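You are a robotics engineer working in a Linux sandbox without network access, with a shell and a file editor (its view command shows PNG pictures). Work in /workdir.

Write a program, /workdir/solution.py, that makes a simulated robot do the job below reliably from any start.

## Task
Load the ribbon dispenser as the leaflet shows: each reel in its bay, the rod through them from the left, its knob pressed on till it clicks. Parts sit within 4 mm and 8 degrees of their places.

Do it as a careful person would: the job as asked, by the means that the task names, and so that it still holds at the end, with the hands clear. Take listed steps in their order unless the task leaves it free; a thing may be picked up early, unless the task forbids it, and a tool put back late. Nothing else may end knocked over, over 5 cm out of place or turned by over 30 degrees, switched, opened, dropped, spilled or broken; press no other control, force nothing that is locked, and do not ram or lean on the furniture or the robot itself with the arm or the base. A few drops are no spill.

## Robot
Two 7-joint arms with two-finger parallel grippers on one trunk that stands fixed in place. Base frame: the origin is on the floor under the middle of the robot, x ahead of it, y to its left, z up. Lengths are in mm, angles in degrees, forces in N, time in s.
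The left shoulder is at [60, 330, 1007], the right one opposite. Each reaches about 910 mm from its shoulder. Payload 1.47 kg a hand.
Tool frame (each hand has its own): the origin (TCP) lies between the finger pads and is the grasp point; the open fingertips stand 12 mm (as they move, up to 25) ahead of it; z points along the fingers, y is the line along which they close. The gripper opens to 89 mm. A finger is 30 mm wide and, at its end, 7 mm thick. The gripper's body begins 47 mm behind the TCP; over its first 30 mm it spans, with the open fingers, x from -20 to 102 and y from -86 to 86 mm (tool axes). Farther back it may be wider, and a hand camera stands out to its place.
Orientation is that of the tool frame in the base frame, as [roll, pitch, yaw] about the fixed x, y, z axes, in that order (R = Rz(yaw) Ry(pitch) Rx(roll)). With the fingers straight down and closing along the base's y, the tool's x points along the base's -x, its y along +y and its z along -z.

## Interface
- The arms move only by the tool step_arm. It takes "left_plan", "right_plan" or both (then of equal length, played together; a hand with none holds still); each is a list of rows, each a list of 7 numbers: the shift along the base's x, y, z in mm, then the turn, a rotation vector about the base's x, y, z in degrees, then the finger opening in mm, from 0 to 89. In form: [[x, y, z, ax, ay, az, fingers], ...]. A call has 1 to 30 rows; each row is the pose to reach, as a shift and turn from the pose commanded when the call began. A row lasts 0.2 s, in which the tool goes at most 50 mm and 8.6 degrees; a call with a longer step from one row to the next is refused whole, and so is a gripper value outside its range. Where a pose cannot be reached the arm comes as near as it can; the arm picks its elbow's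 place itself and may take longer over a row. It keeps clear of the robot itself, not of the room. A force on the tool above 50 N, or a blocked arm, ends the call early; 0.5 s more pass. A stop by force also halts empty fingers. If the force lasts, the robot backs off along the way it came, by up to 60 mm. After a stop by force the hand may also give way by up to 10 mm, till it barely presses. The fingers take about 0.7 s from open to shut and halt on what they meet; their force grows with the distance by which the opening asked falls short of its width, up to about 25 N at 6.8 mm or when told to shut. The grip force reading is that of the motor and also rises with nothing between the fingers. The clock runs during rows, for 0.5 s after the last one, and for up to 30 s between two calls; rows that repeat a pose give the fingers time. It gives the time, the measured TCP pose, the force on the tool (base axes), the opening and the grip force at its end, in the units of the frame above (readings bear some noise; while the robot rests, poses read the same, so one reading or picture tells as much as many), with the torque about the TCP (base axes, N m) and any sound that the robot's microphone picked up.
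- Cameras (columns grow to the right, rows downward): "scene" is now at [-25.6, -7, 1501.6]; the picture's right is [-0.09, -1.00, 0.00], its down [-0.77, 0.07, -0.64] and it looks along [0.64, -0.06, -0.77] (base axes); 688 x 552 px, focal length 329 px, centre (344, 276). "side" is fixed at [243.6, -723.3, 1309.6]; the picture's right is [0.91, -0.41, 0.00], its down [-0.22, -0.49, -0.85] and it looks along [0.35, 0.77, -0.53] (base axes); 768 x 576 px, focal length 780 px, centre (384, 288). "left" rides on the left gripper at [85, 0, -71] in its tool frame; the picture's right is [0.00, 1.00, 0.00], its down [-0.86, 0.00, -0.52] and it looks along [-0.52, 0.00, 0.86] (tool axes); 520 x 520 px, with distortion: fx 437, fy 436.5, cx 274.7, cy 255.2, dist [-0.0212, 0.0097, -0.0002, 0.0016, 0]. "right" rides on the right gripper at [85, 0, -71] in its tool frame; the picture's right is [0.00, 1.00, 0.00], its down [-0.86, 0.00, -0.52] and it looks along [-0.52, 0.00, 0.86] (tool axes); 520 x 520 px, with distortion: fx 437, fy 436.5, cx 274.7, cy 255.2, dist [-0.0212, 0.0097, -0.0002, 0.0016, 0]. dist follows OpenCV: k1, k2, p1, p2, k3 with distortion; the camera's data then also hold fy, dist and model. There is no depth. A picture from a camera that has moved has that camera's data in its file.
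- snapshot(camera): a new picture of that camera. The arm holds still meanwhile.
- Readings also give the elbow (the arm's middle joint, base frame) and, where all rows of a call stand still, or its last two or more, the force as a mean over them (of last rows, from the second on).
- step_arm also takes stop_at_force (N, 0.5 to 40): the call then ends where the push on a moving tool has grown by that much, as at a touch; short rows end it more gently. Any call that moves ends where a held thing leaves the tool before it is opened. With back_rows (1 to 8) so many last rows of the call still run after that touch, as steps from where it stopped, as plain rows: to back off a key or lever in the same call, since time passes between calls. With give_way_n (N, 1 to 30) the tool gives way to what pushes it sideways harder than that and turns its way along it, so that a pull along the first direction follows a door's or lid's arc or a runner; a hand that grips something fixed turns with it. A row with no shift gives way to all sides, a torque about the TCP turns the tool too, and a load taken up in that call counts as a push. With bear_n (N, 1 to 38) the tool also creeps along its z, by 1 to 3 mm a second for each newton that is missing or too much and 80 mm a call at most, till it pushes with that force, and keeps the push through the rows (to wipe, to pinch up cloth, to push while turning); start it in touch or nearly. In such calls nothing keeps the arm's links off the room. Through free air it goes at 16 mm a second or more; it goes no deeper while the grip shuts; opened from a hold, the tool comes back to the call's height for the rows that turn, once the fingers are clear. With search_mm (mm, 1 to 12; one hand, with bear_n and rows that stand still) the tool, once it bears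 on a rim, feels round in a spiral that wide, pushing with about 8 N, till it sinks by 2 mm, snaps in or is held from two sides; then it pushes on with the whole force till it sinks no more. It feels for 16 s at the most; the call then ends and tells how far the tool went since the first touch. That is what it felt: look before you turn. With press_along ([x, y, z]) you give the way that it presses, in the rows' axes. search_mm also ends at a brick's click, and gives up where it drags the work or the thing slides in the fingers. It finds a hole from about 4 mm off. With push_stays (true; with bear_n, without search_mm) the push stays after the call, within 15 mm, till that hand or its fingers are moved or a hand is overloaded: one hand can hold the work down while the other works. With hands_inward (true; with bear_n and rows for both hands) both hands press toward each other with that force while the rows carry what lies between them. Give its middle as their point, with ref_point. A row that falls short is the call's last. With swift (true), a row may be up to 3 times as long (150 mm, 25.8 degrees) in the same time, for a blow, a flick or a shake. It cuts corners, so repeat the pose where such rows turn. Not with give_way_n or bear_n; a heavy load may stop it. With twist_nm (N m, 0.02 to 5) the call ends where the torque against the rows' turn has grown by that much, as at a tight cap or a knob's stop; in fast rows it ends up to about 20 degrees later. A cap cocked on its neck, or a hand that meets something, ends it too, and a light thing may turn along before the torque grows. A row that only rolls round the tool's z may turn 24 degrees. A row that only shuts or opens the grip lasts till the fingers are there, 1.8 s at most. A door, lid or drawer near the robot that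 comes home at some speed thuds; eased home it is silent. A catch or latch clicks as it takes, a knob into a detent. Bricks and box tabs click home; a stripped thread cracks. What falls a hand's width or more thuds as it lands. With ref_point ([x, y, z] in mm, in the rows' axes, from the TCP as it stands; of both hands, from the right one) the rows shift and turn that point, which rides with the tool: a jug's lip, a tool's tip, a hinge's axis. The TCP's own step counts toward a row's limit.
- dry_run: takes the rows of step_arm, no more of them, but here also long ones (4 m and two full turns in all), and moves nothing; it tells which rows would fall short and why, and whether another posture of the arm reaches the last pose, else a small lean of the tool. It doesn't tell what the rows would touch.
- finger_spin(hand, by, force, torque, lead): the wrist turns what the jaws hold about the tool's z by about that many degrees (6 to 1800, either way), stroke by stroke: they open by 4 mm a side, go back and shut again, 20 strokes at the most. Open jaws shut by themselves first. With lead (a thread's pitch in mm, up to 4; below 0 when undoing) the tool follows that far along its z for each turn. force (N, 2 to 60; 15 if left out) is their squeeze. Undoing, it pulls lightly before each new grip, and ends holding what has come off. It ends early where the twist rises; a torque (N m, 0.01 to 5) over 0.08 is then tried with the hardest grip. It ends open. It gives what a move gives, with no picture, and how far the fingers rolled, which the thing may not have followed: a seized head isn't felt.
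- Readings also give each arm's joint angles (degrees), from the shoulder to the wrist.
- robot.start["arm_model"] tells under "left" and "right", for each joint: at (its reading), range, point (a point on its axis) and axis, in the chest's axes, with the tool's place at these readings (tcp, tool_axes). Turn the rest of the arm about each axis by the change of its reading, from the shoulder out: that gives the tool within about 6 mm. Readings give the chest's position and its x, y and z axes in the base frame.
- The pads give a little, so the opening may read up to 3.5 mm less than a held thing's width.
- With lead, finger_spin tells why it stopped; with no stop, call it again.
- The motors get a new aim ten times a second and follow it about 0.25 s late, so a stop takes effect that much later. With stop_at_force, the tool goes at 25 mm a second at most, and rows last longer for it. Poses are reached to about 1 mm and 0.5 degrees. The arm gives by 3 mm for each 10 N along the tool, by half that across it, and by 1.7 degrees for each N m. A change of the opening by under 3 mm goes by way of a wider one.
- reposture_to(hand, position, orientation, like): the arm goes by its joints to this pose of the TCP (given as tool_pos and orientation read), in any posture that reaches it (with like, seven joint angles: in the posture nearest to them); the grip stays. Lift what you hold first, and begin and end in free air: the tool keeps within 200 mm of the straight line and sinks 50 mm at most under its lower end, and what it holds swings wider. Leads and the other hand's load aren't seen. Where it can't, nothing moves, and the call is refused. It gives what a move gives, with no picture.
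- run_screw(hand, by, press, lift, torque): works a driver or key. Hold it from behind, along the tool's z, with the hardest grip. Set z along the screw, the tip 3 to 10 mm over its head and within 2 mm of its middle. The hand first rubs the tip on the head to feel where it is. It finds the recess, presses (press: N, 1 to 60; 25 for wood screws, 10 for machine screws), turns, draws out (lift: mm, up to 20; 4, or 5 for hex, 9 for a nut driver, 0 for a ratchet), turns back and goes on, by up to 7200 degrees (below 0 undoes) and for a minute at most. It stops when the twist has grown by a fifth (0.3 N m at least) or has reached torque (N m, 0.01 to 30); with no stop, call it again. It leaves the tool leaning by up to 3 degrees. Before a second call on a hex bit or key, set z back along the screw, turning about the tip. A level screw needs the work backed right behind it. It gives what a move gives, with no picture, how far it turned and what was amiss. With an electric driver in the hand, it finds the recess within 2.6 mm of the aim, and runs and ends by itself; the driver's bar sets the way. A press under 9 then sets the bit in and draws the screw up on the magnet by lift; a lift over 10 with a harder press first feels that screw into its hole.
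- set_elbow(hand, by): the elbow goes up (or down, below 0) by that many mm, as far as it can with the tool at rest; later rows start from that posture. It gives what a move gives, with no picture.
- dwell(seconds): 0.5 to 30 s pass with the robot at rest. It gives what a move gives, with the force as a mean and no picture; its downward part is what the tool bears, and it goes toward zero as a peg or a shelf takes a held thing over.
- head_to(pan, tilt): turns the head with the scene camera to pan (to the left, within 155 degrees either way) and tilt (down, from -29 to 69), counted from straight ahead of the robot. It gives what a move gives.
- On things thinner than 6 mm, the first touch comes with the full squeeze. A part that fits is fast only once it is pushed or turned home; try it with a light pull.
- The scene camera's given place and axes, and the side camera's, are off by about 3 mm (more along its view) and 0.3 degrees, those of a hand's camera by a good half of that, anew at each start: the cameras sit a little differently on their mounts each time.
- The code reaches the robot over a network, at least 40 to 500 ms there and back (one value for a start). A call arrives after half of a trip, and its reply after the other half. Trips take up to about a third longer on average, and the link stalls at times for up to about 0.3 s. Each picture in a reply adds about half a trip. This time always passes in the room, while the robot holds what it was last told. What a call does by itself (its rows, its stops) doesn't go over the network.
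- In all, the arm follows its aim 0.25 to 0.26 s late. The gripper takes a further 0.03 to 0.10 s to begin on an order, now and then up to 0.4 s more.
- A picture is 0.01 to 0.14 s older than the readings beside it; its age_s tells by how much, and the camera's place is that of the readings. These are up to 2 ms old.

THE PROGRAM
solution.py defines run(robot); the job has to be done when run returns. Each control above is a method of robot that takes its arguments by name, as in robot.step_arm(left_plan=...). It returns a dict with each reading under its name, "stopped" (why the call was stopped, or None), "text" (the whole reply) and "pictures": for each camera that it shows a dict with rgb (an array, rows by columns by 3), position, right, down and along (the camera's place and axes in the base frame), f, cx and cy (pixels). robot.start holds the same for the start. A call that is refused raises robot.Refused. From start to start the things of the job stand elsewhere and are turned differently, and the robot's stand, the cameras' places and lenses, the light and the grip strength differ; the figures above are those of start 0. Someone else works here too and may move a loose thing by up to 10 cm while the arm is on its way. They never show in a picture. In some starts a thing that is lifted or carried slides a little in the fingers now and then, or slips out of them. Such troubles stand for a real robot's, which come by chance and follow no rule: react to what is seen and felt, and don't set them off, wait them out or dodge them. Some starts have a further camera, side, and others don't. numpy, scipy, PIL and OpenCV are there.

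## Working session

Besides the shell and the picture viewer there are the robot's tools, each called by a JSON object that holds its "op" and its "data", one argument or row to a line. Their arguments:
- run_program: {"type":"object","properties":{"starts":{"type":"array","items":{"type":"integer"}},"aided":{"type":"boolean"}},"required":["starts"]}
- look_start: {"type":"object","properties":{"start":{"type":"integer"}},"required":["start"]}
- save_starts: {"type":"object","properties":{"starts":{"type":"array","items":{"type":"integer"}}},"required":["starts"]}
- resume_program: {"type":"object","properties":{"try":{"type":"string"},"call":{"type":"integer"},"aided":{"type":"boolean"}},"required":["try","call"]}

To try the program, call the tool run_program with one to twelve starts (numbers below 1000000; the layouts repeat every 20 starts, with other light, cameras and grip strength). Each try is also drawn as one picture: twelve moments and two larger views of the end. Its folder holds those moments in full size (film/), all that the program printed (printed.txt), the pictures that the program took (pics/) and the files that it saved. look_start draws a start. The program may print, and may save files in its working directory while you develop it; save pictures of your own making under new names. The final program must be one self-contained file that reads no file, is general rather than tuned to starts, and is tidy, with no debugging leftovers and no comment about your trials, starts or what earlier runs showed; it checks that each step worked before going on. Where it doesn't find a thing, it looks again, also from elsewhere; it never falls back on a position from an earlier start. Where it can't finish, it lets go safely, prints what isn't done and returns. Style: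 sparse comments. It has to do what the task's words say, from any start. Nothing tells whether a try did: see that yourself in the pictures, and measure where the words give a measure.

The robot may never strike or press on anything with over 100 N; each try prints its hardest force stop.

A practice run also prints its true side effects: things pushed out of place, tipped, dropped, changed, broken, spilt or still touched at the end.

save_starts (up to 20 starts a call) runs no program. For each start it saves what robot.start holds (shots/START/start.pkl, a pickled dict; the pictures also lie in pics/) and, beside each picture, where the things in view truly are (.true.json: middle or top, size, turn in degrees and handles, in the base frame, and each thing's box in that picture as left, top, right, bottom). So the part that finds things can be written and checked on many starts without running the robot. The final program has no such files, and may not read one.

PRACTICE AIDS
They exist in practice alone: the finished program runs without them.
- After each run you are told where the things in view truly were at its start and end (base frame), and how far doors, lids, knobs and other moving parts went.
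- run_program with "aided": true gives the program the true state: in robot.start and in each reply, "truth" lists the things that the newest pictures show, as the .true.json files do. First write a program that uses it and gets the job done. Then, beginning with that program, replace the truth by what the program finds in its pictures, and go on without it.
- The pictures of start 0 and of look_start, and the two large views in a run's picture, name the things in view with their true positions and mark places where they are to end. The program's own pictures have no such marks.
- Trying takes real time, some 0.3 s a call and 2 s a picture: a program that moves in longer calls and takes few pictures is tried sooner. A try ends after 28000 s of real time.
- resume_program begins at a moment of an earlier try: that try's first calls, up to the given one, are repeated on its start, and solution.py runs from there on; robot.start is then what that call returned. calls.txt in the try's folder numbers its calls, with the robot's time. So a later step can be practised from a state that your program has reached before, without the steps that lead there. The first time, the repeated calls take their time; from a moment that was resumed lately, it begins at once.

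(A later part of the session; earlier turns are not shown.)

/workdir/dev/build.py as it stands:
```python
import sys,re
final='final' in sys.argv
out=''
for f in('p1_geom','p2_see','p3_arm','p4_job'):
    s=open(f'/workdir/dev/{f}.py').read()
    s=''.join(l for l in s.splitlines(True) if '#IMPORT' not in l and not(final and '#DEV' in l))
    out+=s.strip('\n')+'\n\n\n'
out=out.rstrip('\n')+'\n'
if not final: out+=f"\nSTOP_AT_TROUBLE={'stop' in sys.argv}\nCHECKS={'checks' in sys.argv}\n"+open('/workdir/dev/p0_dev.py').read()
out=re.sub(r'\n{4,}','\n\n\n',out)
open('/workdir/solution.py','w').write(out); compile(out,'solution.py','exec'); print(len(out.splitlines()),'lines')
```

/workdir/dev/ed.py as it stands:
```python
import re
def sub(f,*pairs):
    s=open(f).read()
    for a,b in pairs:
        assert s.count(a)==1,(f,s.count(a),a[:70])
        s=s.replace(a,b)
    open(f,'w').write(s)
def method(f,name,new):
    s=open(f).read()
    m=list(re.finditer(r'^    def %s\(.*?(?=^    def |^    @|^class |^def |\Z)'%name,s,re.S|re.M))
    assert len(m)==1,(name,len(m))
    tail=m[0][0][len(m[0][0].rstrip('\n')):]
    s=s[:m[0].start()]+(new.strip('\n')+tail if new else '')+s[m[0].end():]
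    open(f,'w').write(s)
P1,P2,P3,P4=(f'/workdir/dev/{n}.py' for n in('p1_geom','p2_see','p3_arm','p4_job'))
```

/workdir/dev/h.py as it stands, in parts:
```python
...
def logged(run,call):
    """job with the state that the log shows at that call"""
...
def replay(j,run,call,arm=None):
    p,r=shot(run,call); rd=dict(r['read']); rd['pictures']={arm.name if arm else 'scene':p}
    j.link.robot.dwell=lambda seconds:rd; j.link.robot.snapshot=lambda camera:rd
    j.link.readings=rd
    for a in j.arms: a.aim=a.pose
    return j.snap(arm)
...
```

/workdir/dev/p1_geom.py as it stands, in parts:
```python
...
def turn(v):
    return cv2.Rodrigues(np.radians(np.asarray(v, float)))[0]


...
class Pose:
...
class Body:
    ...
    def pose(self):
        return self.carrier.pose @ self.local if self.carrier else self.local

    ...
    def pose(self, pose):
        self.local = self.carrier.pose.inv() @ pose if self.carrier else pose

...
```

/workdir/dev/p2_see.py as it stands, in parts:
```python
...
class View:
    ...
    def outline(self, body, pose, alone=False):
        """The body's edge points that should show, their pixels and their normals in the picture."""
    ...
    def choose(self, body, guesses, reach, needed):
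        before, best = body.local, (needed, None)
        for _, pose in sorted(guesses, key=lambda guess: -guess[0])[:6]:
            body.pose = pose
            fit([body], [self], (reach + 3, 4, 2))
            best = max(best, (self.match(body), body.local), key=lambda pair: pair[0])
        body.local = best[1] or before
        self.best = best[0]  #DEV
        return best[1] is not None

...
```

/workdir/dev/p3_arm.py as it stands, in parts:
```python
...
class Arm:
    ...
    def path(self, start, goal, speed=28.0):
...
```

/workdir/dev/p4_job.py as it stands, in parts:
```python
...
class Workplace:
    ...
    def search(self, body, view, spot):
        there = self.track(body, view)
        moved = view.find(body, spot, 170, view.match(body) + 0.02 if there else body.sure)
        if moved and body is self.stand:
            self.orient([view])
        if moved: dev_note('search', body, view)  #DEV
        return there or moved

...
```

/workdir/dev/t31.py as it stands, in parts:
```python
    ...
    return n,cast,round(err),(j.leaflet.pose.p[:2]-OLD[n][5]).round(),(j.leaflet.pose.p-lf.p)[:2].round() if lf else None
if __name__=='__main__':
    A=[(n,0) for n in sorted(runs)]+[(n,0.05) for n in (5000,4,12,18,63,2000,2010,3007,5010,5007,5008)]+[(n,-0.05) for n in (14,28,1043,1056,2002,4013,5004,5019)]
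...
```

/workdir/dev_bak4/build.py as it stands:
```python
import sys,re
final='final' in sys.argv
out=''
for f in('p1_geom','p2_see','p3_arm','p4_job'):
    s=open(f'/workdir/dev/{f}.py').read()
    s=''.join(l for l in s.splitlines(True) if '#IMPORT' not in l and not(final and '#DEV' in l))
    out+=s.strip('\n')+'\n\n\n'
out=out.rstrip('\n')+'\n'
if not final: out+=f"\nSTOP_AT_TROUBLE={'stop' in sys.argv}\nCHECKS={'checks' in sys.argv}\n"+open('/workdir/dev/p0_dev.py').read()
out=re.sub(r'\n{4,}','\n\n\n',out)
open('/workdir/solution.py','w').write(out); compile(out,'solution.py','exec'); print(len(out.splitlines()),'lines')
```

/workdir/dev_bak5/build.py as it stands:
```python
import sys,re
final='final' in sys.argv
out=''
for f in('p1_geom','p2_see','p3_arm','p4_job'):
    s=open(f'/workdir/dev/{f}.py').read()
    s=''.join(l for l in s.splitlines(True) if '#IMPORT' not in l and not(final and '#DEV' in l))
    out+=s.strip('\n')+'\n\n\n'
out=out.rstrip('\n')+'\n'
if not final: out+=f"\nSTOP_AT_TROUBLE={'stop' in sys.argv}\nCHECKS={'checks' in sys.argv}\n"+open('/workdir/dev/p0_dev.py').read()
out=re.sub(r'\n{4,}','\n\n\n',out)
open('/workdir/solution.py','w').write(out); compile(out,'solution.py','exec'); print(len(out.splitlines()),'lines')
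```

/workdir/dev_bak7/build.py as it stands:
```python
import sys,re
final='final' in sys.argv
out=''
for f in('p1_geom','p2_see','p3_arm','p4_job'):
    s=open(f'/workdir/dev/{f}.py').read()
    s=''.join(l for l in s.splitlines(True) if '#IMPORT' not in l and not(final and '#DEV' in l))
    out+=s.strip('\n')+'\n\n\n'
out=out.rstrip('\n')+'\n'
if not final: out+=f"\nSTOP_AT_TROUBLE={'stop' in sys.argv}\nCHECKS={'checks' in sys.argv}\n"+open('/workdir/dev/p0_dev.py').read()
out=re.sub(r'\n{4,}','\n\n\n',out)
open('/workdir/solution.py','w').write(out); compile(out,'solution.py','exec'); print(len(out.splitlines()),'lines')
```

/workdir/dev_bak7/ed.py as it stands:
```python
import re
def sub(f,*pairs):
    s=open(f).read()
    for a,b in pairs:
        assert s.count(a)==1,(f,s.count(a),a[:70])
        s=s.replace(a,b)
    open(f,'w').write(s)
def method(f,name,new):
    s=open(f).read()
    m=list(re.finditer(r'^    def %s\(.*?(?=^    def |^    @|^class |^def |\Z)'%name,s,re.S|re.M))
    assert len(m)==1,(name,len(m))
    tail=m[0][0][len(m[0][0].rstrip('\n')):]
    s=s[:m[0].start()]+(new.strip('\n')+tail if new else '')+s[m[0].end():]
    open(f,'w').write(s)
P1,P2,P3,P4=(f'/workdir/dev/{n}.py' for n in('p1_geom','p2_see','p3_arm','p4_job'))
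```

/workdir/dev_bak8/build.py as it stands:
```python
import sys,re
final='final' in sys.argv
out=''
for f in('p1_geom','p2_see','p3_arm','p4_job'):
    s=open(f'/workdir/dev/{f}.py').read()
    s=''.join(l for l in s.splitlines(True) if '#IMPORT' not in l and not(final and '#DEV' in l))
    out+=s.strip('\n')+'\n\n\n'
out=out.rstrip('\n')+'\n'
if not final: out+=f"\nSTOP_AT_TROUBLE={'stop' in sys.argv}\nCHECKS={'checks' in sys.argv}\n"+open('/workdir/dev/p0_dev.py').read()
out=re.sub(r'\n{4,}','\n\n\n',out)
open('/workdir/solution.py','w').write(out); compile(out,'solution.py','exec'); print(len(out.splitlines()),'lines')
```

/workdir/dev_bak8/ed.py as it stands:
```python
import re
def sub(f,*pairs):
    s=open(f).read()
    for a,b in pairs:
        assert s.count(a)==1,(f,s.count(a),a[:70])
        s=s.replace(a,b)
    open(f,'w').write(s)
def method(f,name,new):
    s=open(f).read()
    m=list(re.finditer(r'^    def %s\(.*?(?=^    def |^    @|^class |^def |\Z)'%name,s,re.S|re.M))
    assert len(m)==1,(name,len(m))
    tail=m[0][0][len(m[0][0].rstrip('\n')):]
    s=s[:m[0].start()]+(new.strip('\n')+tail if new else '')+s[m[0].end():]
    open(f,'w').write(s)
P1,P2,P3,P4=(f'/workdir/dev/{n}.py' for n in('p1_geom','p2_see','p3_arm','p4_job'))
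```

{"op": "run_program", "data": {
  "starts": [1,2,6,7,10,11,14,16],
  "aided": true
}}

```text
start 1: the program ran to its end; ended at 888 s after 405 calls; force stops 0; side effects: none; picture: runs/038_start1/film.png
truly, at the start (base frame, mm): ribbon dispenser stand middle [538.0, 12.0, 774.0], turned 77.0 degrees; satin ribbon reel middle [536.0, -290.0, 777.0], turned -169.0 degrees; satin ribbon reel middle [468.0, -303.0, 777.0], turned -169.0 degrees; satin ribbon reel middle [592.0, -279.0, 777.0], turned -169.0 degrees; dispenser rod middle [476.0, 249.0, 766.0], turned -60.0 degrees; rod knob middle [528.0, 202.0, 764.0], turned 85.0 degrees; rod rest middle [504.0, 244.0, 753.0], turned -93.0 degrees; spool cradle middle [524.0, -292.0, 752.0], turned 11.0 degrees; leaflet middle [734.0, 26.0, 873.0], turned -87.0 degrees; letter peg middle [425.0, 480.0, 767.0], turned -90.0 degrees; letter peg middle [480.0, 480.0, 767.0], turned -90.0 degrees; letter peg middle [370.0, 480.0, 767.0], turned -90.0 degrees; letter rack middle [425.0, 480.0, 750.0], turned -90.0 degrees
truly, at the end (base frame, mm): ribbon dispenser stand middle [534.0, 8.0, 774.0], turned -90.0 degrees; satin ribbon reel middle [534.0, 43.0, 789.0], turned -180.0 degrees; satin ribbon reel middle [534.0, 12.0, 789.0], turned 0.0 degrees; satin ribbon reel middle [534.0, -22.0, 789.0], turned -180.0 degrees; dispenser rod middle [534.0, 13.0, 791.0], turned -180.0 degrees; rod knob middle [534.0, -59.0, 791.0], turned 175.0 degrees; letter peg middle [370.0, 480.0, 767.0], turned -90.0 degrees; letter peg middle [425.0, 480.0, 767.0], turned -90.0 degrees; letter rack middle [425.0, 480.0, 750.0], turned -90.0 degrees; letter peg middle [480.0, 480.0, 767.0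], turned -90.0 degrees; spool cradle middle [524.0, -291.0, 752.0], turned 11.0 degrees; peg holder middle [425.0, 665.0, 758.0], turned -90.0 degrees; rod rest middle [503.0, 244.0, 753.0], turned -93.0 degrees; stamp handle middle [525.0, 665.0, 790.0], turned -90.0 degrees; handle rest middle [525.0, 665.0, 749.0], turned -90.0 degrees
While loading the red reel: the red reel slipped out of the fingers.
While loading the pink reel: the pink reel slipped out of the fingers.
While loading the pink reel: the right arm was stopped on its way.
While threading the rod: the rod slipped out of the fingers.
The dispenser is loaded.

start 2: the program ran to its end; ended at 1133 s after 485 calls; force stops 0; side effects: dispenser knob on the floor; picture: runs/038_start2/film.png
truly, at the start (base frame, mm): ribbon dispenser stand middle [617.0, 5.0, 774.0], turned -74.0 degrees; satin ribbon reel middle [596.0, -266.0, 777.0], turned 157.0 degrees; satin ribbon reel middle [533.0, -239.0, 777.0], turned 157.0 degrees; satin ribbon reel middle [648.0, -289.0, 777.0], turned 157.0 degrees; dispenser rod middle [555.0, 210.0, 766.0], turned -67.0 degrees; rod knob middle [600.0, 156.0, 764.0], turned 78.0 degrees; rod rest middle [582.0, 201.0, 753.0], turned -100.0 degrees; letter peg middle [475.0, 480.0, 767.0], turned -90.0 degrees; letter peg middle [420.0, 480.0, 767.0], turned -90.0 degrees; letter peg middle [530.0, 480.0, 767.0], turned -90.0 degrees; letter rack middle [475.0, 480.0, 750.0], turned -90.0 degrees
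truly, at the end (base frame, mm): ribbon dispenser stand middle [617.0, 5.0, 774.0], turned -74.0 degrees; satin ribbon reel middle [608.0, 38.0, 789.0], turned -2.0 degrees; satin ribbon reel middle [616.0, 8.0, 789.0], turned 10.0 degrees; satin ribbon reel middle [625.0, -25.0, 789.0], turned -164.0 degrees; dispenser rod middle [616.0, 9.0, 791.0], turned 15.0 degrees; rod knob middle [270.0, -291.0, 11.0], turned 54.0 degrees; letter peg middle [420.0, 480.0, 767.0], turned -90.0 degrees; letter peg middle [475.0, 480.0, 767.0], turned -90.0 degrees; letter rack middle [475.0, 480.0, 750.0], turned -90.0 degrees; letter peg middle [530.0, 480.0, 767.0], turned -90.0 degrees; peg holder middle [475.0, 665.0, 758.0], turned -90.0 degrees; spool cradle middle [585.0, -261.0, 752.0], turned -23.0 degrees; stamp handle middle [575.0, 665.0, 790.0], turned -90.0 degrees; handle rest middle [575.0, 665.0, 749.0], turned -90.0 degrees; rod rest middle [582.0, 201.0, 753.0], turned -100.0 degrees
While loading the red reel: the red reel slipped out of the fingers.
While loading the purple reel: the purple reel slipped out of the fingers.
While pressing the knob on: the knob slipped out of the fingers.
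While pressing the knob on: the knob slipped out of the fingers.
While pressing the knob on: the knob was not found.
While pressing the knob on: the knob was not found.
While pressing the knob on: the knob was not found.
Stopped, since the knob was not found. Not done: pressing the knob on.

start 6: the program ran to its end; ended at 1014 s after 453 calls; force stops 0; side effects: none; picture: runs/038_start6/film.png
truly, at the start (base frame, mm): ribbon dispenser stand middle [639.0, -53.0, 774.0], turned 54.0 degrees; satin ribbon reel middle [636.0, -210.0, 777.0], turned -169.0 degrees; satin ribbon reel middle [569.0, -224.0, 777.0], turned -169.0 degrees; satin ribbon reel middle [692.0, -199.0, 777.0], turned -169.0 degrees; dispenser rod middle [601.0, 211.0, 766.0], turned -73.0 degrees; rod knob middle [641.0, 153.0, 764.0], turned 72.0 degrees; rod rest middle [627.0, 200.0, 753.0], turned -106.0 degrees; letter peg middle [470.0, 430.0, 767.0], turned -90.0 degrees; letter peg middle [525.0, 430.0, 767.0], turned -90.0 degrees; letter rack middle [525.0, 430.0, 750.0], turned -90.0 degrees; letter peg middle [580.0, 430.0, 767.0], turned -90.0 degrees
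truly, at the end (base frame, mm): ribbon dispenser stand middle [590.0, -7.0, 774.0], turned -90.0 degrees; satin ribbon reel middle [590.0, 26.0, 789.0], turned 0.0 degrees; satin ribbon reel middle [590.0, -4.0, 789.0], turned 179.0 degrees; satin ribbon reel middle [590.0, -39.0, 789.0], turned 179.0 degrees; dispenser rod middle [590.0, -4.0, 791.0], turned 180.0 degrees; rod knob middle [590.0, -76.0, 791.0], turned 0.0 degrees; letter peg middle [470.0, 430.0, 767.0], turned -90.0 degrees; letter peg middle [525.0, 430.0, 767.0], turned -90.0 degrees; letter rack middle [525.0, 430.0, 750.0], turned -90.0 degrees; letter peg middle [580.0, 430.0, 767.0], turned -90.0 degrees; peg holder middle [525.0, 615.0, 758.0], turned -90.0 degrees; stamp handle middle [625.0, 615.0, 790.0], turned -90.0 degrees; handle rest middle [625.0, 615.0, 749.0], turned -90.0 degrees; spool cradle middle [625.0, -212.0, 752.0], turned 11.0 degrees
While threading the rod: the rod slipped out of the fingers.
While threading the rod: the rod lay too close to the stand.
While pressing the knob on: the knob slipped out of the fingers.
While pressing the knob on: the knob lay too close to the stand.
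The dispenser is loaded.

start 7: the program ran to its end; ended at 1148 s after 571 calls; force stops 0; side effects: none; picture: runs/038_start7/film.png
truly, at the start (base frame, mm): ribbon dispenser stand middle [550.0, -21.0, 774.0], turned -172.0 degrees; satin ribbon reel middle [550.0, -319.0, 777.0], turned -179.0 degrees; satin ribbon reel middle [481.0, -321.0, 777.0], turned -179.0 degrees; satin ribbon reel middle [607.0, -318.0, 777.0], turned -179.0 degrees; dispenser rod middle [488.0, 196.0, 766.0], turned -73.0 degrees; rod knob middle [528.0, 138.0, 764.0], turned 71.0 degrees; rod rest middle [514.0, 184.0, 753.0], turned -106.0 degrees; spool cradle middle [538.0, -320.0, 752.0], turned 1.0 degrees; letter peg middle [425.0, 430.0, 767.0], turned -90.0 degrees; letter peg middle [480.0, 430.0, 767.0], turned -90.0 degrees; letter peg middle [370.0, 430.0, 767.0], turned -90.0 degrees; letter rack middle [425.0, 430.0, 750.0], turned -90.0 degrees; leaflet middle [744.0, -95.0, 873.0], turned -90.0 degrees
truly, at the end (base frame, mm): ribbon dispenser stand middle [542.0, -54.0, 774.0], turned -90.0 degrees; satin ribbon reel middle [542.0, -20.0, 789.0], turned 0.0 degrees; satin ribbon reel middle [542.0, -50.0, 789.0], turned -180.0 degrees; satin ribbon reel middle [542.0, -85.0, 789.0], turned 0.0 degrees; dispenser rod middle [542.0, -49.0, 791.0], turned 0.0 degrees; rod knob middle [543.0, -121.0, 791.0], turned -180.0 degrees; letter peg middle [370.0, 430.0, 767.0], turned -90.0 degrees; letter peg middle [425.0, 430.0, 767.0], turned -90.0 degrees; letter rack middle [425.0, 430.0, 750.0], turned -90.0 degrees; letter peg middle [480.0, 430.0, 767.0], turned -90.0 degrees; peg holder middle [425.0, 615.0, 758.0], turned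 -90.0 degrees; stamp handle middle [525.0, 615.0, 790.0], turned -90.0 degrees; spool cradle middle [538.0, -319.0, 752.0], turned 1.0 degrees; handle rest middle [525.0, 615.0, 749.0], turned -90.0 degrees; rod rest middle [513.0, 184.0, 753.0], turned -105.0 degrees
While loading the red reel: the red reel slipped out of the fingers.
While loading the pink reel: the pink reel slipped out of the fingers.
While threading the rod: the rod slipped out of the fingers.
While pressing the knob on: the knob slipped out of the fingers.
While pressing the knob on: the fingers met something at the knob.
While pressing the knob on: the fingers met something at the knob.
While pressing the knob on: the fingers met something at the knob.
The dispenser is loaded.

start 10: the program ran to its end; ended at 1447 s after 501 calls; force stops 0; side effects: dispenser rod on the floor; picture: runs/038_start10/film.png
truly, at the start (base frame, mm): ribbon dispenser stand middle [695.0, -80.0, 774.0], turned 13.0 degrees; satin ribbon reel middle [699.0, -277.0, 777.0], turned -172.0 degrees; satin ribbon reel middle [631.0, -287.0, 777.0], turned -172.0 degrees; satin ribbon reel middle [756.0, -270.0, 777.0], turned -172.0 degrees; dispenser rod middle [663.0, 158.0, 766.0], turned -47.0 degrees; rod knob middle [724.0, 124.0, 764.0], turned 98.0 degrees; letter peg middle [520.0, 480.0, 767.0], turned -90.0 degrees; letter peg middle [575.0, 480.0, 767.0], turned -90.0 degrees; peg holder middle [575.0, 665.0, 758.0], turned -90.0 degrees; letter rack middle [575.0, 480.0, 750.0], turned -90.0 degrees; letter peg middle [630.0, 480.0, 767.0], turned -90.0 degrees; stamp handle middle [675.0, 665.0, 790.0], turned -90.0 degrees; letter peg middle [520.0, 850.0, 767.0],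 turned -90.0 degrees
truly, at the end (base frame, mm): ribbon dispenser stand middle [633.0, -40.0, 774.0], turned -90.0 degrees; satin ribbon reel middle [633.0, -4.0, 789.0], turned 0.0 degrees; satin ribbon reel middle [633.0, -36.0, 789.0], turned -180.0 degrees; satin ribbon reel middle [634.0, -69.0, 788.0], turned 0.0 degrees; dispenser rod middle [461.0, 60.0, 8.0], turned 30.0 degrees; rod knob middle [724.0, 124.0, 764.0], turned -127.0 degrees; letter peg middle [520.0, 480.0, 767.0], turned -90.0 degrees; letter peg middle [575.0, 480.0, 767.0], turned -90.0 degrees; letter rack middle [575.0, 480.0, 750.0], turned -90.0 degrees; letter peg middle [630.0, 480.0, 767.0], turned -90.0 degrees; peg holder middle [575.0, 665.0, 758.0], turned -90.0 degrees
While threading the rod: the rod slipped out of the fingers.
While threading the rod: the rod was not found.
While threading the rod: no hand can grip the rod.
While threading the rod: no hand can grip the rod.
While threading the rod: no hand can grip the rod.
While threading the rod: the rod was not found.
While threading the rod: no hand can grip the rod.
While threading the rod: the rod was not found.
Stopped, since the rod was not found. Not done: threading the rod, pressing the knob on.

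start 11: the program ran to its end; ended at 1011 s after 481 calls; force stops 0; side effects: none; picture: runs/038_start11/film.png
truly, at the start (base frame, mm): ribbon dispenser stand middle [575.0, -163.0, 774.0], turned -32.0 degrees; satin ribbon reel middle [585.0, -344.0, 777.0], turned 175.0 degrees; satin ribbon reel middle [516.0, -338.0, 777.0], turned 175.0 degrees; satin ribbon reel middle [642.0, -349.0, 777.0], turned 175.0 degrees; dispenser rod middle [558.0, 178.0, 766.0], turned -56.0 degrees; rod knob middle [613.0, 134.0, 764.0], turned 89.0 degrees; rod rest middle [586.0, 175.0, 753.0], turned -89.0 degrees
truly, at the end (base frame, mm): ribbon dispenser stand middle [578.0, -57.0, 774.0], turned -91.0 degrees; satin ribbon reel middle [578.0, -23.0, 789.0], turned -3.0 degrees; satin ribbon reel middle [578.0, -54.0, 789.0], turned 0.0 degrees; satin ribbon reel middle [577.0, -88.0, 789.0], turned -2.0 degrees; dispenser rod middle [578.0, -54.0, 791.0], turned -1.0 degrees; rod knob middle [577.0, -125.0, 791.0], turned -1.0 degrees; letter peg middle [420.0, 430.0, 767.0], turned -90.0 degrees; letter peg middle [475.0, 430.0, 767.0], turned -90.0 degrees; letter rack middle [475.0, 430.0, 750.0], turned -90.0 degrees; letter peg middle [530.0, 430.0, 767.0], turned -90.0 degrees; peg holder middle [475.0, 615.0, 758.0], turned -90.0 degrees; spool cradle middle [573.0, -343.0, 752.0], turned -5.0 degrees; stamp handle middle [575.0, 615.0, 790.0], turned -90.0 degrees; handle rest middle [575.0, 615.0, 749.0], turned -90.0 degrees
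While setting the stand: the stand is not where it was.
While loading the pink reel: the pink reel slipped out of the fingers.
While pressing the knob on: the knob slipped out of the fingers.
While pressing the knob on: the knob slipped out of the fingers.
While pressing the knob on: the knob slipped out of the fingers.
The dispenser is loaded.

start 14: the program ran to its end; ended at 926 s after 420 calls; force stops 0; side effects: none; picture: runs/038_start14/film.png
truly, at the start (base frame, mm): ribbon dispenser stand middle [600.0, -90.0, 774.0], turned 111.0 degrees; satin ribbon reel middle [628.0, -339.0, 777.0], turned -173.0 degrees; satin ribbon reel middle [560.0, -348.0, 777.0], turned -173.0 degrees; satin ribbon reel middle [685.0, -332.0, 777.0], turned -173.0 degrees; dispenser rod middle [613.0, 206.0, 766.0], turned -73.0 degrees; rod knob middle [653.0, 149.0, 764.0], turned 72.0 degrees; rod rest middle [639.0, 195.0, 753.0], turned -105.0 degrees
truly, at the end (base frame, mm): ribbon dispenser stand middle [605.0, -21.0, 774.0], turned -91.0 degrees; satin ribbon reel middle [606.0, 14.0, 789.0], turned -1.0 degrees; satin ribbon reel middle [605.0, -16.0, 789.0], turned 179.0 degrees; satin ribbon reel middle [605.0, -51.0, 789.0], turned -1.0 degrees; dispenser rod middle [605.0, -17.0, 791.0], turned 179.0 degrees; rod knob middle [604.0, -88.0, 791.0], turned 179.0 degrees; letter peg middle [470.0, 430.0, 767.0], turned -90.0 degrees; letter peg middle [525.0, 430.0, 767.0], turned -90.0 degrees; letter rack middle [525.0, 430.0, 750.0], turned -90.0 degrees; letter peg middle [580.0, 430.0, 767.0], turned -90.0 degrees; peg holder middle [525.0, 615.0, 758.0], turned -90.0 degrees; spool cradle middle [616.0, -340.0,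 752.0], turned 7.0 degrees; stamp handle middle [625.0, 615.0, 790.0], turned -90.0 degrees; handle rest middle [625.0, 615.0, 749.0], turned -90.0 degrees
While setting the stand: the views of the stand disagree.
While loading the red reel: the red reel slipped out of the fingers.
While loading the purple reel: the purple reel slipped out of the fingers.
While pressing the knob on: the knob slipped out of the fingers.
The dispenser is loaded.

start 16: the program ran to its end; ended at 1328 s after 513 calls; force stops 0; side effects: dispenser rod on the floor; picture: runs/038_start16/film.png
truly, at the start (base frame, mm): ribbon dispenser stand middle [677.0, -28.0, 774.0], turned -53.0 degrees; satin ribbon reel middle [684.0, -276.0, 777.0], turned -158.0 degrees; satin ribbon reel middle [620.0, -301.0, 777.0], turned -158.0 degrees; satin ribbon reel middle [737.0, -255.0, 777.0], turned -158.0 degrees; dispenser rod middle [658.0, 244.0, 766.0], turned -61.0 degrees; rod knob middle [709.0, 196.0, 764.0], turned 84.0 degrees; peg holder middle [575.0, 665.0, 758.0], turned -90.0 degrees; letter peg middle [520.0, 850.0, 767.0], turned -90.0 degrees; letter peg middle [520.0, 480.0, 767.0], turned -90.0 degrees; stamp handle middle [675.0, 665.0, 790.0], turned -90.0 degrees; letter peg middle [575.0, 850.0, 767.0], turned -90.0 degrees; letter peg middle [575.0, 480.0, 767.0], turned -90.0 degrees; letter rack middle [575.0, 850.0, 750.0], turned -90.0 degrees; handle rest middle [675.0, 665.0, 749.0], turned -90.0 degrees; letter rack middle [575.0, 480.0, 750.0], turned -90.0 degrees; letter peg middle [630.0, 850.0, 767.0], turned -90.0 degrees
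truly, at the end (base frame, mm): ribbon dispenser stand middle [639.0, 0.0, 774.0], turned -90.0 degrees; satin ribbon reel middle [639.0, 35.0, 788.0], turned 0.0 degrees; satin ribbon reel middle [639.0, 4.0, 788.0], turned 0.0 degrees; satin ribbon reel middle [639.0, -30.0, 788.0], turned 0.0 degrees; dispenser rod middle [422.0, 329.0, 8.0], turned 18.0 degrees; rod knob middle [709.0, 196.0, 764.0], turned -176.0 degrees; letter peg middle [520.0, 480.0, 767.0], turned -90.0 degrees; letter peg middle [575.0, 480.0, 767.0], turned -90.0 degrees; letter rack middle [575.0, 480.0, 750.0], turned -90.0 degrees; letter peg middle [630.0, 480.0, 767.0], turned -90.0 degrees; peg holder middle [575.0, 665.0, 758.0], turned -90.0 degrees
While setting the stand: the stand is not where it was.
While loading the red reel: the red reel is not where it was.
While loading the red reel: the red reel slipped out of the fingers.
While loading the pink reel: the pink reel slipped out of the fingers.
While loading the purple reel: the purple reel slipped out of the fingers.
While threading the rod: the rod slipped out of the fingers.
While threading the rod: the rod slipped out of the fingers.
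While threading the rod: the rod was not found.
While threading the rod: the rod was not found.
While threading the rod: the rod was not found.
Stopped, since the rod was not found. Not done: threading the rod, pressing the knob on.
```

```bash
cd /workdir; awk '/CHAOS rod/{f=1} f' runs/038_start10/log.txt | grep -v '^  ' | grep -v 'stand \[\| reel' | cut -c1-160 | head -40; echo; awk '/CHAOS knob/{f=1} f' runs/038_start7/log.txt | grep -v 'snapshot' | grep -B6 'TROUBLE\|CHAOS' | cut -c1-200 | head -50; ls runs/038_start10/o*search_rod* runs/038_start7/o*pick_knob*
```

```text
CHAOS rod [630.91 172.63 793.02] [-212.2    -2.3    53.02] False
TROUBLE the rod slipped out of the fingers
track rod [631.37 174.07 782.72] yaw -89.82 pitch 3.66 match [0.08]  ([461.0, 60.0, 8.0], 30.0, 93)
track rod [630.91 172.63 792.  ] yaw -90.16 pitch 0.00 match [0.]  ([461.0, 60.0, 8.0], 30.0, 93)
track rod [630.91 172.63 792.  ] yaw -90.16 pitch 0.00 match [0.]  ([461.0, 60.0, 8.0], 30.0, 93)
track rod [630.91 172.63 792.  ] yaw -90.16 pitch 0.00 match [0.]  ([461.0, 60.0, 8.0], 30.0, 93)
track rod [630.91 172.63 792.  ] yaw -90.16 pitch 0.00 match [0.]  ([461.0, 60.0, 8.0], 30.0, 93)
track rod [633.88 171.66 786.76] yaw -92.23 pitch 3.15 match [0.06]  ([461.0, 60.0, 8.0], 30.0, 93)
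track rod [630.91 172.63 792.  ] yaw -90.16 pitch 0.00 match [0.]  ([461.0, 60.0, 8.0], 30.0, 93)
track rod [630.41 169.62 791.03] yaw -90.24 pitch -1.85 match [0.06]  ([461.0, 60.0, 8.0], 30.0, 93)
track rod [633.17 172.37 791.55] yaw -91.38 pitch 2.06 match [0.07]  ([461.0, 60.0, 8.0], 30.0, 93)
track rod [630.91 172.63 792.  ] yaw -90.16 pitch 0.00 match [0.]  ([461.0, 60.0, 8.0], 30.0, 93)
TROUBLE the rod was not found
track rod [633.35 170.97 791.71] yaw -88.99 pitch 3.61 match [0.03]  ([461.0, 60.0, 8.0], 30.0, 93)
track rod [630.91 172.63 792.  ] yaw -90.16 pitch 0.00 match [0.]  ([461.0, 60.0, 8.0], 30.0, 93)
track rod [630.91 172.63 792.  ] yaw -90.16 pitch 0.00 match [0.]  ([461.0, 60.0, 8.0], 30.0, 93)
track rod [630.91 172.63 792.  ] yaw -90.16 pitch 0.00 match [0.]  ([461.0, 60.0, 8.0], 30.0, 93)
search rod [816.48  75.23 752.93] yaw 16.31 pitch 14.60 match [0.7]  ([461.0, 60.0, 8.0], 30.0, 93)
track rod [817.78  69.57 749.97] yaw 21.41 pitch 17.75 match [0.]  ([461.0, 60.0, 8.0], 30.0, 93)
search rod [815.85  74.82 747.67] yaw 15.53 pitch 7.36 match [0.63]  ([461.0, 60.0, 8.0], 30.0, 93)
track knob [709.   128.84 767.46] yaw -171.62 pitch -38.53 match [0.11]  ([724.0, 124.0, 764.0], -127.0, 90)
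search knob [723.21 125.07 763.05] yaw 100.94 pitch 0.26 match [0.66]  ([724.0, 124.0, 764.0], -127.0, 90)
TROUBLE no hand can grip the rod
search rod [815.28  78.84 749.53] yaw 19.88 pitch 11.01 match [0.61]  ([461.0, 60.0, 8.0], 30.0, 93)
track rod [815.53  79.02 747.87] yaw 18.10 pitch 19.83 match [0.65]  ([461.0, 60.0, 8.0], 30.0, 93)
track knob [723.02 125.33 763.17] yaw 100.67 pitch 0.26 match [0.66]  ([724.0, 124.0, 764.0], -127.0, 90)
TROUBLE no hand can grip the rod
search rod [815.44  84.13 752.26] yaw 21.67 pitch 16.21 match [0.57]  ([461.0, 60.0, 8.0], 30.0, 93)
track rod [816.51  81.42 753.68] yaw 13.22 pitch 18.08 match [0.61]  ([461.0, 60.0, 8.0], 30.0, 93)
track knob [723.12 124.69 763.7 ] yaw 101.05 pitch 0.00 match [0.66]  ([724.0, 124.0, 764.0], -127.0, 90)
TROUBLE no hand can grip the rod
search rod [806.43 116.35 754.12] yaw 93.25 pitch 10.62 match [0.5]  ([461.0, 60.0, 8.0], 30.0, 93)
track rod [809.56 111.34 742.66] yaw 89.12 pitch -4.94 match [0.]  ([461.0, 60.0, 8.0], 30.0, 93)
track rod [808.57 117.42 747.82] yaw 94.39 pitch 12.50 match [0.28]  ([461.0, 60.0, 8.0], 30.0, 93)
track rod [806.43 116.35 754.12] yaw 93.25 pitch 10.62 match [0.]  ([461.0, 60.0, 8.0], 30.0, 93)
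track rod [806.43 116.35 754.12] yaw 93.25 pitch 10.62 match [0.]  ([461.0, 60.0, 8.0], 30.0, 93)
track rod [806.43 116.35 754.12] yaw 93.25 pitch 10.62 match [0.]  ([461.0, 60.0, 8.0], 30.0, 93)
track rod [806.43 116.35 754.12] yaw 93.25 pitch 10.62 match [0.]  ([461.0, 60.0, 8.0], 30.0, 93)
track rod [797.25 131.94 761.14] yaw 93.65 pitch 3.53 match [0.23]  ([461.0, 60.0, 8.0], 30.0, 93)
track rod [806.43 116.35 754.12] yaw 93.25 pitch 10.62 match [0.]  ([461.0, 60.0, 8.0], 30.0, 93)

CHAOS knob [528.65 135.91 801.45] [-192.4   -11.12   61.45] False
  393 773.7 right n3 [ 0.  0.  0.  0.  0.  0. 41.]  -> [526.2, 127.6, 821.4] F [-0.29, -0.01, 0.02] gap 40.7 J [ 24  76 -19]  
TROUBLE the knob slipped out of the fingers
--
  414 816.5 right n5 [ -0.2   0.  -21.9   0.    0.    0.   44. ] 6 -> [505.5, 202.2, 827.3] F [-0.7, -0.1, -0.3] gap 43.6 J [32 76  0]  
track knob [515.74 220.55 758.45] yaw 63.93 pitch 0.55 match [0.59]  ([516.0, 221.0, 759.0], 154.0, 90)
pick knob [515.84 220.73 758.63] yaw 63.52 pitch -2.17 match [0.58 0.52]  ([516.0, 221.0, 759.0], 154.0, 90)
  417 819.5 right n3 [  1.8   3.7 -15.8  -0.    0.2  -0.2  44. ]  -> [507.6, 205.1, 812.5] F [0.38, 0.11, -0.18] gap 43.6 J [31 74  0]  
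  418 822.0 right n9 [  3.1   5.3 -31.5   0.    0.    0.   44. ] 4 -> [510.8, 209.6, 787.0] F [0.3, -1.4, 0.2] gap 43.6 J [30 72  0] stopped in row 9 (right hand): the force on the tool changed by as 
  419 823.4 right n4 [-3.8 -6.7 41.2  0.  -0.2 -0.2 44. ]  -> [506.2, 202.6, 825.8] F [-0.17, -0.29, -0.05] gap 43.6 J [31 75  0]  
TROUBLE the fingers met something at the knob
--
  439 877.9 left n7 [ -0.4  -0.4 -31.9   0.    0.    0.   44. ] 6 -> [515.4, 220.7, 826.7] F [-0.1, 0.5, -0.7] gap 44.3 J [  -4  128 -103]  
track knob [516.27 221.05 758.7 ] yaw 63.56 pitch 0.38 match [0.61]  ([516.0, 221.0, 759.0], 154.0, 90)
pick knob [516.2  221.   758.74] yaw 63.79 pitch 0.25 match [0.6  0.54]  ([516.0, 221.0, 759.0], 154.0, 90)
  442 880.8 left n3 [  0.2   0.1 -16.   -0.   -0.   -0.2  44. ]  -> [516.7, 220.8, 812.3] F [0.05, 0.06, -0.17] gap 44.3 J [  -4  128 -104]  
  443 882.8 left n9 [ -0.5   0.2 -33.6   0.    0.    0.   44. ] 4 -> [515.6, 220.4, 789.1] F [-1.0, 0.0, 1.1] gap 44.3 J [  -3  129 -104] stopped in row 7 (left hand): the force on the tool changed by
  444 884.1 left n4 [ 0.6  0.6 37.6 -0.  -0.1  0.1 44. ]  -> [517.0, 220.5, 827.2] F [0.06, 0.18, 0.22] gap 44.3 J [  -3  127 -104]  
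TROUBLE the fingers met something at the knob
--
  465 946.2 left n7 [ -0.1  -0.4 -34.3   0.    0.    0.   44. ] 6 -> [525.4, 238.9, 827.6] F [0.1, 0.1, 0.5] gap 44.3 J [  7 119  54]  
track knob [516.18 220.58 758.58] yaw 63.54 pitch 0.33 match [0.63]  ([516.0, 221.0, 759.0], 154.0, 90)
pick knob [516.3  220.92 758.81] yaw 63.46 pitch 0.42 match [0.62 0.48]  ([516.0, 221.0, 759.0], 154.0, 90)
  468 949.1 left n3 [ -2.1  -5.  -15.1   0.1  -0.1   0.1  44. ]  -> [522.9, 235.0, 812.1] F [-0.01, -0.45, -0.41] gap 44.3 J [  8 120  53]  
  469 951.4 left n8 [ -4.2  -9.3 -29.7   0.    0.    0.   44. ] 4 -> [521.4, 227.7, 789.2] F [-0.8, 0.3, -1.1] gap 44.3 J [  8 120  53] stopped in row 8 (left hand): the force on the tool changed by a
  470 952.8 left n4 [ 4.6 12.7 38.3  0.1 -0.2  0.1 44. ]  -> [524.4, 241.6, 830.0] F [-0.14, 0.22, 0.29] gap 44.3 J [  7 119  54]  
TROUBLE the fingers met something at the knob
runs/038_start10/o194_064_search_rod.jpg
runs/038_start10/o305_099_search_rod.jpg
runs/038_start10/o308_101_search_rod.jpg
runs/038_start10/o322_111_search_rod.jpg
runs/038_start10/o355_121_search_rod.jpg
runs/038_start10/o377_131_search_rod.jpg
runs/038_start10/o441_150_search_rod.jpg
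runs/038_start7/o386_124_pick_knob.jpg
runs/038_start7/o386_125_pick_knob.jpg
runs/038_start7/o416_135_pick_knob.jpg
runs/038_start7/o416_136_pick_knob.jpg
runs/038_start7/o441_144_pick_knob.jpg
runs/038_start7/o441_145_pick_knob.jpg
runs/038_start7/o467_153_pick_knob.jpg
runs/038_start7/o467_154_pick_knob.jpg
runs/038_start7/o493_162_pick_knob.jpg
runs/038_start7/o493_163_pick_knob.jpg
runs/038_start7/o524_170_pick_knob.jpg
runs/038_start7/o524_171_pick_knob.jpg
```

```bash
cd /workdir; python - <<'E'
from PIL import Image
fs=['runs/038_start10/o305_099_search_rod.jpg','runs/038_start10/o355_121_search_rod.jpg','runs/038_start7/o416_135_pick_knob.jpg','runs/038_start7/o416_136_pick_knob.jpg']
W=Image.new('RGB',(1600,400))
for i,f in enumerate(fs): W.paste(Image.open(f).resize((400,400)),(400*i,0))
W.save('/tmp/m.png')
E
```

```text
(no output)
```

View /tmp/m.png

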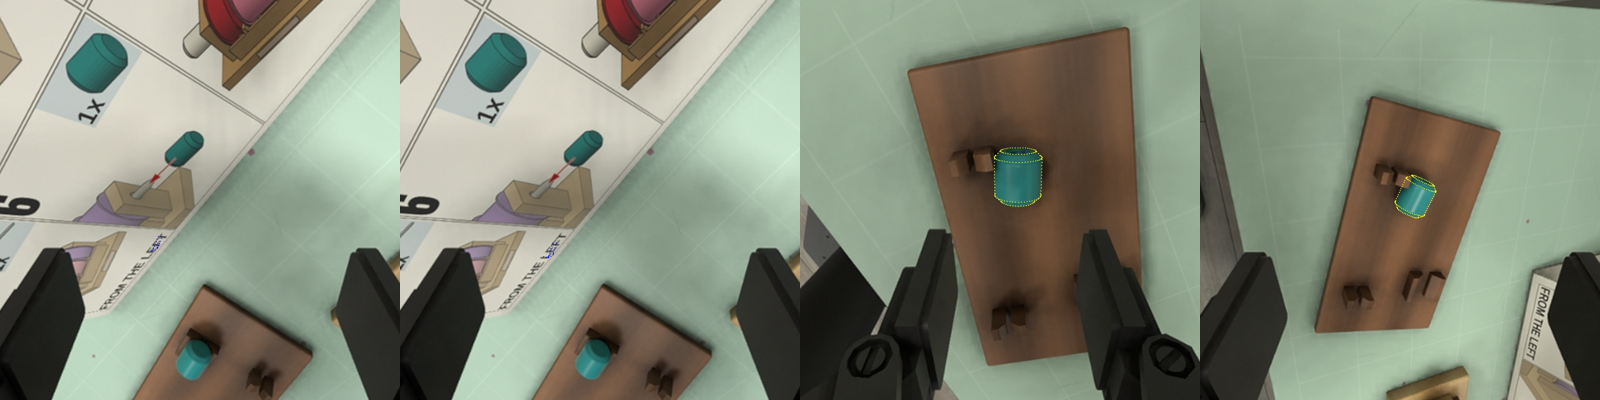

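```bash
cd /workdir/dev; cat > /tmp/e.py <<'E'
import sys; sys.path.insert(0,'/workdir/dev')
from ed import *
sub(P2,('''            best = max(best, (self.match(body), body.local), key=lambda pair: pair[0])
''','''            shown, whole = (len(self.outline(body, body.pose, alone)[0]) for alone in (False, True))
            if shown > whole / 4:
                best = max(best, (self.match(body), body.local), key=lambda pair: pair[0])
'''))
E
python /tmp/e.py; cat > t33.py <<'E'
from h import *
num=lambda s:np.array(s.split(),float)
from multiprocessing import Pool
cases=[]
for d in sorted(glob.glob('/workdir/runs/03[678]_start*')+glob.glob('/workdir/runs/032_start*')):
    if not os.path.exists(d+'/log.txt'): continue
    for l in open(d+'/log.txt'):
        if l.startswith('  ') and 'snapshot' in l: call,cam=int(l.split()[0]),l.split()[3]
        m=re.search(r'^(search|slid \S+) (stand|red reel|pink reel|purple reel|rod|knob) \[([^\]]*)\] yaw (\S+) pitch (\S+) match \[([^\]]*)\](.*)',l)
        if m: cases.append((d.split('/')[-1],call,cam,m[1],m[2],m[3],m[4],m[5],m[6],m[7]))
def one(c):
    run,call,cam,kind,name,p,yaw,pitch,match,rest=c
    j=logged(run,call); v=replay(j,run,call,getattr(j,cam))
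    b=[b for b in j.bodies if b.name==name][0]; b.carrier=None; b.local=Pose(num(p),turn(float(yaw)*Z)@turn(-float(pitch)*Y))
    s,w=(len(v.outline(b,b.pose,a)[0]) for a in (False,True))
    t=re.search(r'\(\[([^\]]*)\]',rest[rest.rfind('(['):]) if '([' in rest else None
    return round(s/max(w,1),2),s,run,call,kind,name,match,b.pose.p.round(),t[1] if t else ''
if __name__=='__main__':
    R=sorted(Pool(2).map(one,cases),key=lambda r:r[0]); print(len(R))
    for r in R[:25]: print(*r)
E
time python t33.py
```

```text
298
0.08 15 038_start10 308 search rod 0.63 [816.  75. 748.] 461.0, 60.0, 8.0
0.1 21 038_start10 305 search rod 0.7 [816.  75. 753.] 461.0, 60.0, 8.0
0.1 20 038_start10 322 search rod 0.61 [815.  79. 750.] 461.0, 60.0, 8.0
0.11 23 038_start10 355 search rod 0.57 [815.  84. 752.] 461.0, 60.0, 8.0
0.11 22 038_start10 441 search rod 0.59 [816.  84. 753.] 461.0, 60.0, 8.0
0.13 27 038_start10 377 search rod 0.5 [806. 116. 754.] 461.0, 60.0, 8.0
0.36 58 036_start18 335 search knob 0.57 [ 650. -108.  751.] 650.0, -108.0, 751.0
0.36 57 036_start18 401 search knob 0.58 [ 647. -103.  759.] 650.0, -108.0, 751.0
0.49 77 037_start5 476 search knob 0.58 [ 585. -220.  745.] 584.0, -218.0, 751.0
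0.51 104 036_start12 569 search rod 0.57 [536.  80. 792.] 551.0, 19.0, 791.0
0.52 82 036_start18 507 search knob 0.52 [ 631. -127.  753.] 634.0, -130.0, 751.0
0.54 452 036_start12 369 search stand 0.48 [580. -45. 740.] 580.0, -45.0, 774.0
0.54 85 037_start5 299 search knob 0.57 [ 590. -214.  750.] 590.0, -213.0, 751.0
0.57 89 037_start5 388 search knob 0.58 [ 686. -110.  755.] 687.0, -113.0, 751.0
0.58 482 036_start12 532 search stand 0.48 [554.   7. 740.] 554.0, 7.0, 774.0
0.59 208 032_start4008 130 search pink reel 0.67 [ 533. -168.  759.] 
0.59 93 037_start18 461 search knob 0.6 [ 656. -113.  749.] 656.0, -112.0, 751.0
0.62 98 032_start4004 164 search knob 0.39 [668. 207. 766.] 
0.68 107 038_start1 232 search knob 0.52 [531. 201. 761.] 528.0, 202.0, 764.0
0.7 110 036_start18 522 search knob 0.49 [ 636. -133.  745.] 634.0, -130.0, 751.0
0.72 106 032_start4010 293 slid 0.51 knob 0.66 [ 634. -126.  809.] 56.88, -0.15, -6.89
0.73 116 036_start9 190 search knob 0.42 [639. 174. 754.] 633.0, 178.0, 764.0
0.73 241 037_start3 151 slid 0.55 purple reel 0.55 [638. -26. 814.] 638.0, -26.0, 813.0
0.75 249 032_start4006 153 slid 0.50 purple reel 0.5 [605. -49. 813.] 56.43,  0.14,  9.92
0.75 250 036_start12 151 slid 0.55 purple reel 0.55 [583. -84. 813.] 583.0, -84.0, 812.0
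real	0m18.348s
user	0m30.213s
sys	0m4.209s
```

```bash
cd /workdir; ls; ls dev; python dev/build.py final; wc solution.py; md5sum solution.py; grep -n "DEV\|debug\|chaos\|truth" solution.py | head
```

```text
__pycache__
dev
dev_bak1
dev_bak2
dev_bak3
dev_bak4
dev_bak5
dev_bak6
dev_bak7
dev_bak8
pics
runs
shots
solution.py
start0
tab.py
v
base.py
build.py
cal0.pkl
chaos.py
chaos2.py
chk.py
ed.py
exp1.py
exp2.py
exp3.py
exp4.py
fit1.py
fit2.py
fit3.py
fit4.py
fitdims.py
h.py
l.py
m.py
p0_dev.py
p1_geom.py
p2_see.py
p3_arm.py
p4_job.py
par1.pkl
par2.pkl
resume.py
sum.py
t1.py
t10.py
t11.py
t12.py
t13.py
t14.py
t15.py
t16.py
t17.py
t18.py
t19.py
t2.py
t20.py
t21.py
t22.py
t23.py
t24.py
t25.py
t26.py
t27.py
t28.py
t29.py
t3.py
t30.py
t31.py
t32.py
t33.py
t4.py
t5.py
t6.py
t7.py
t8.py
t9.py
tu.py
u.py
1621 lines
 1621  9053 75402 solution.py
a81dbcebafde8c849de46b2266a952e9  solution.py
```

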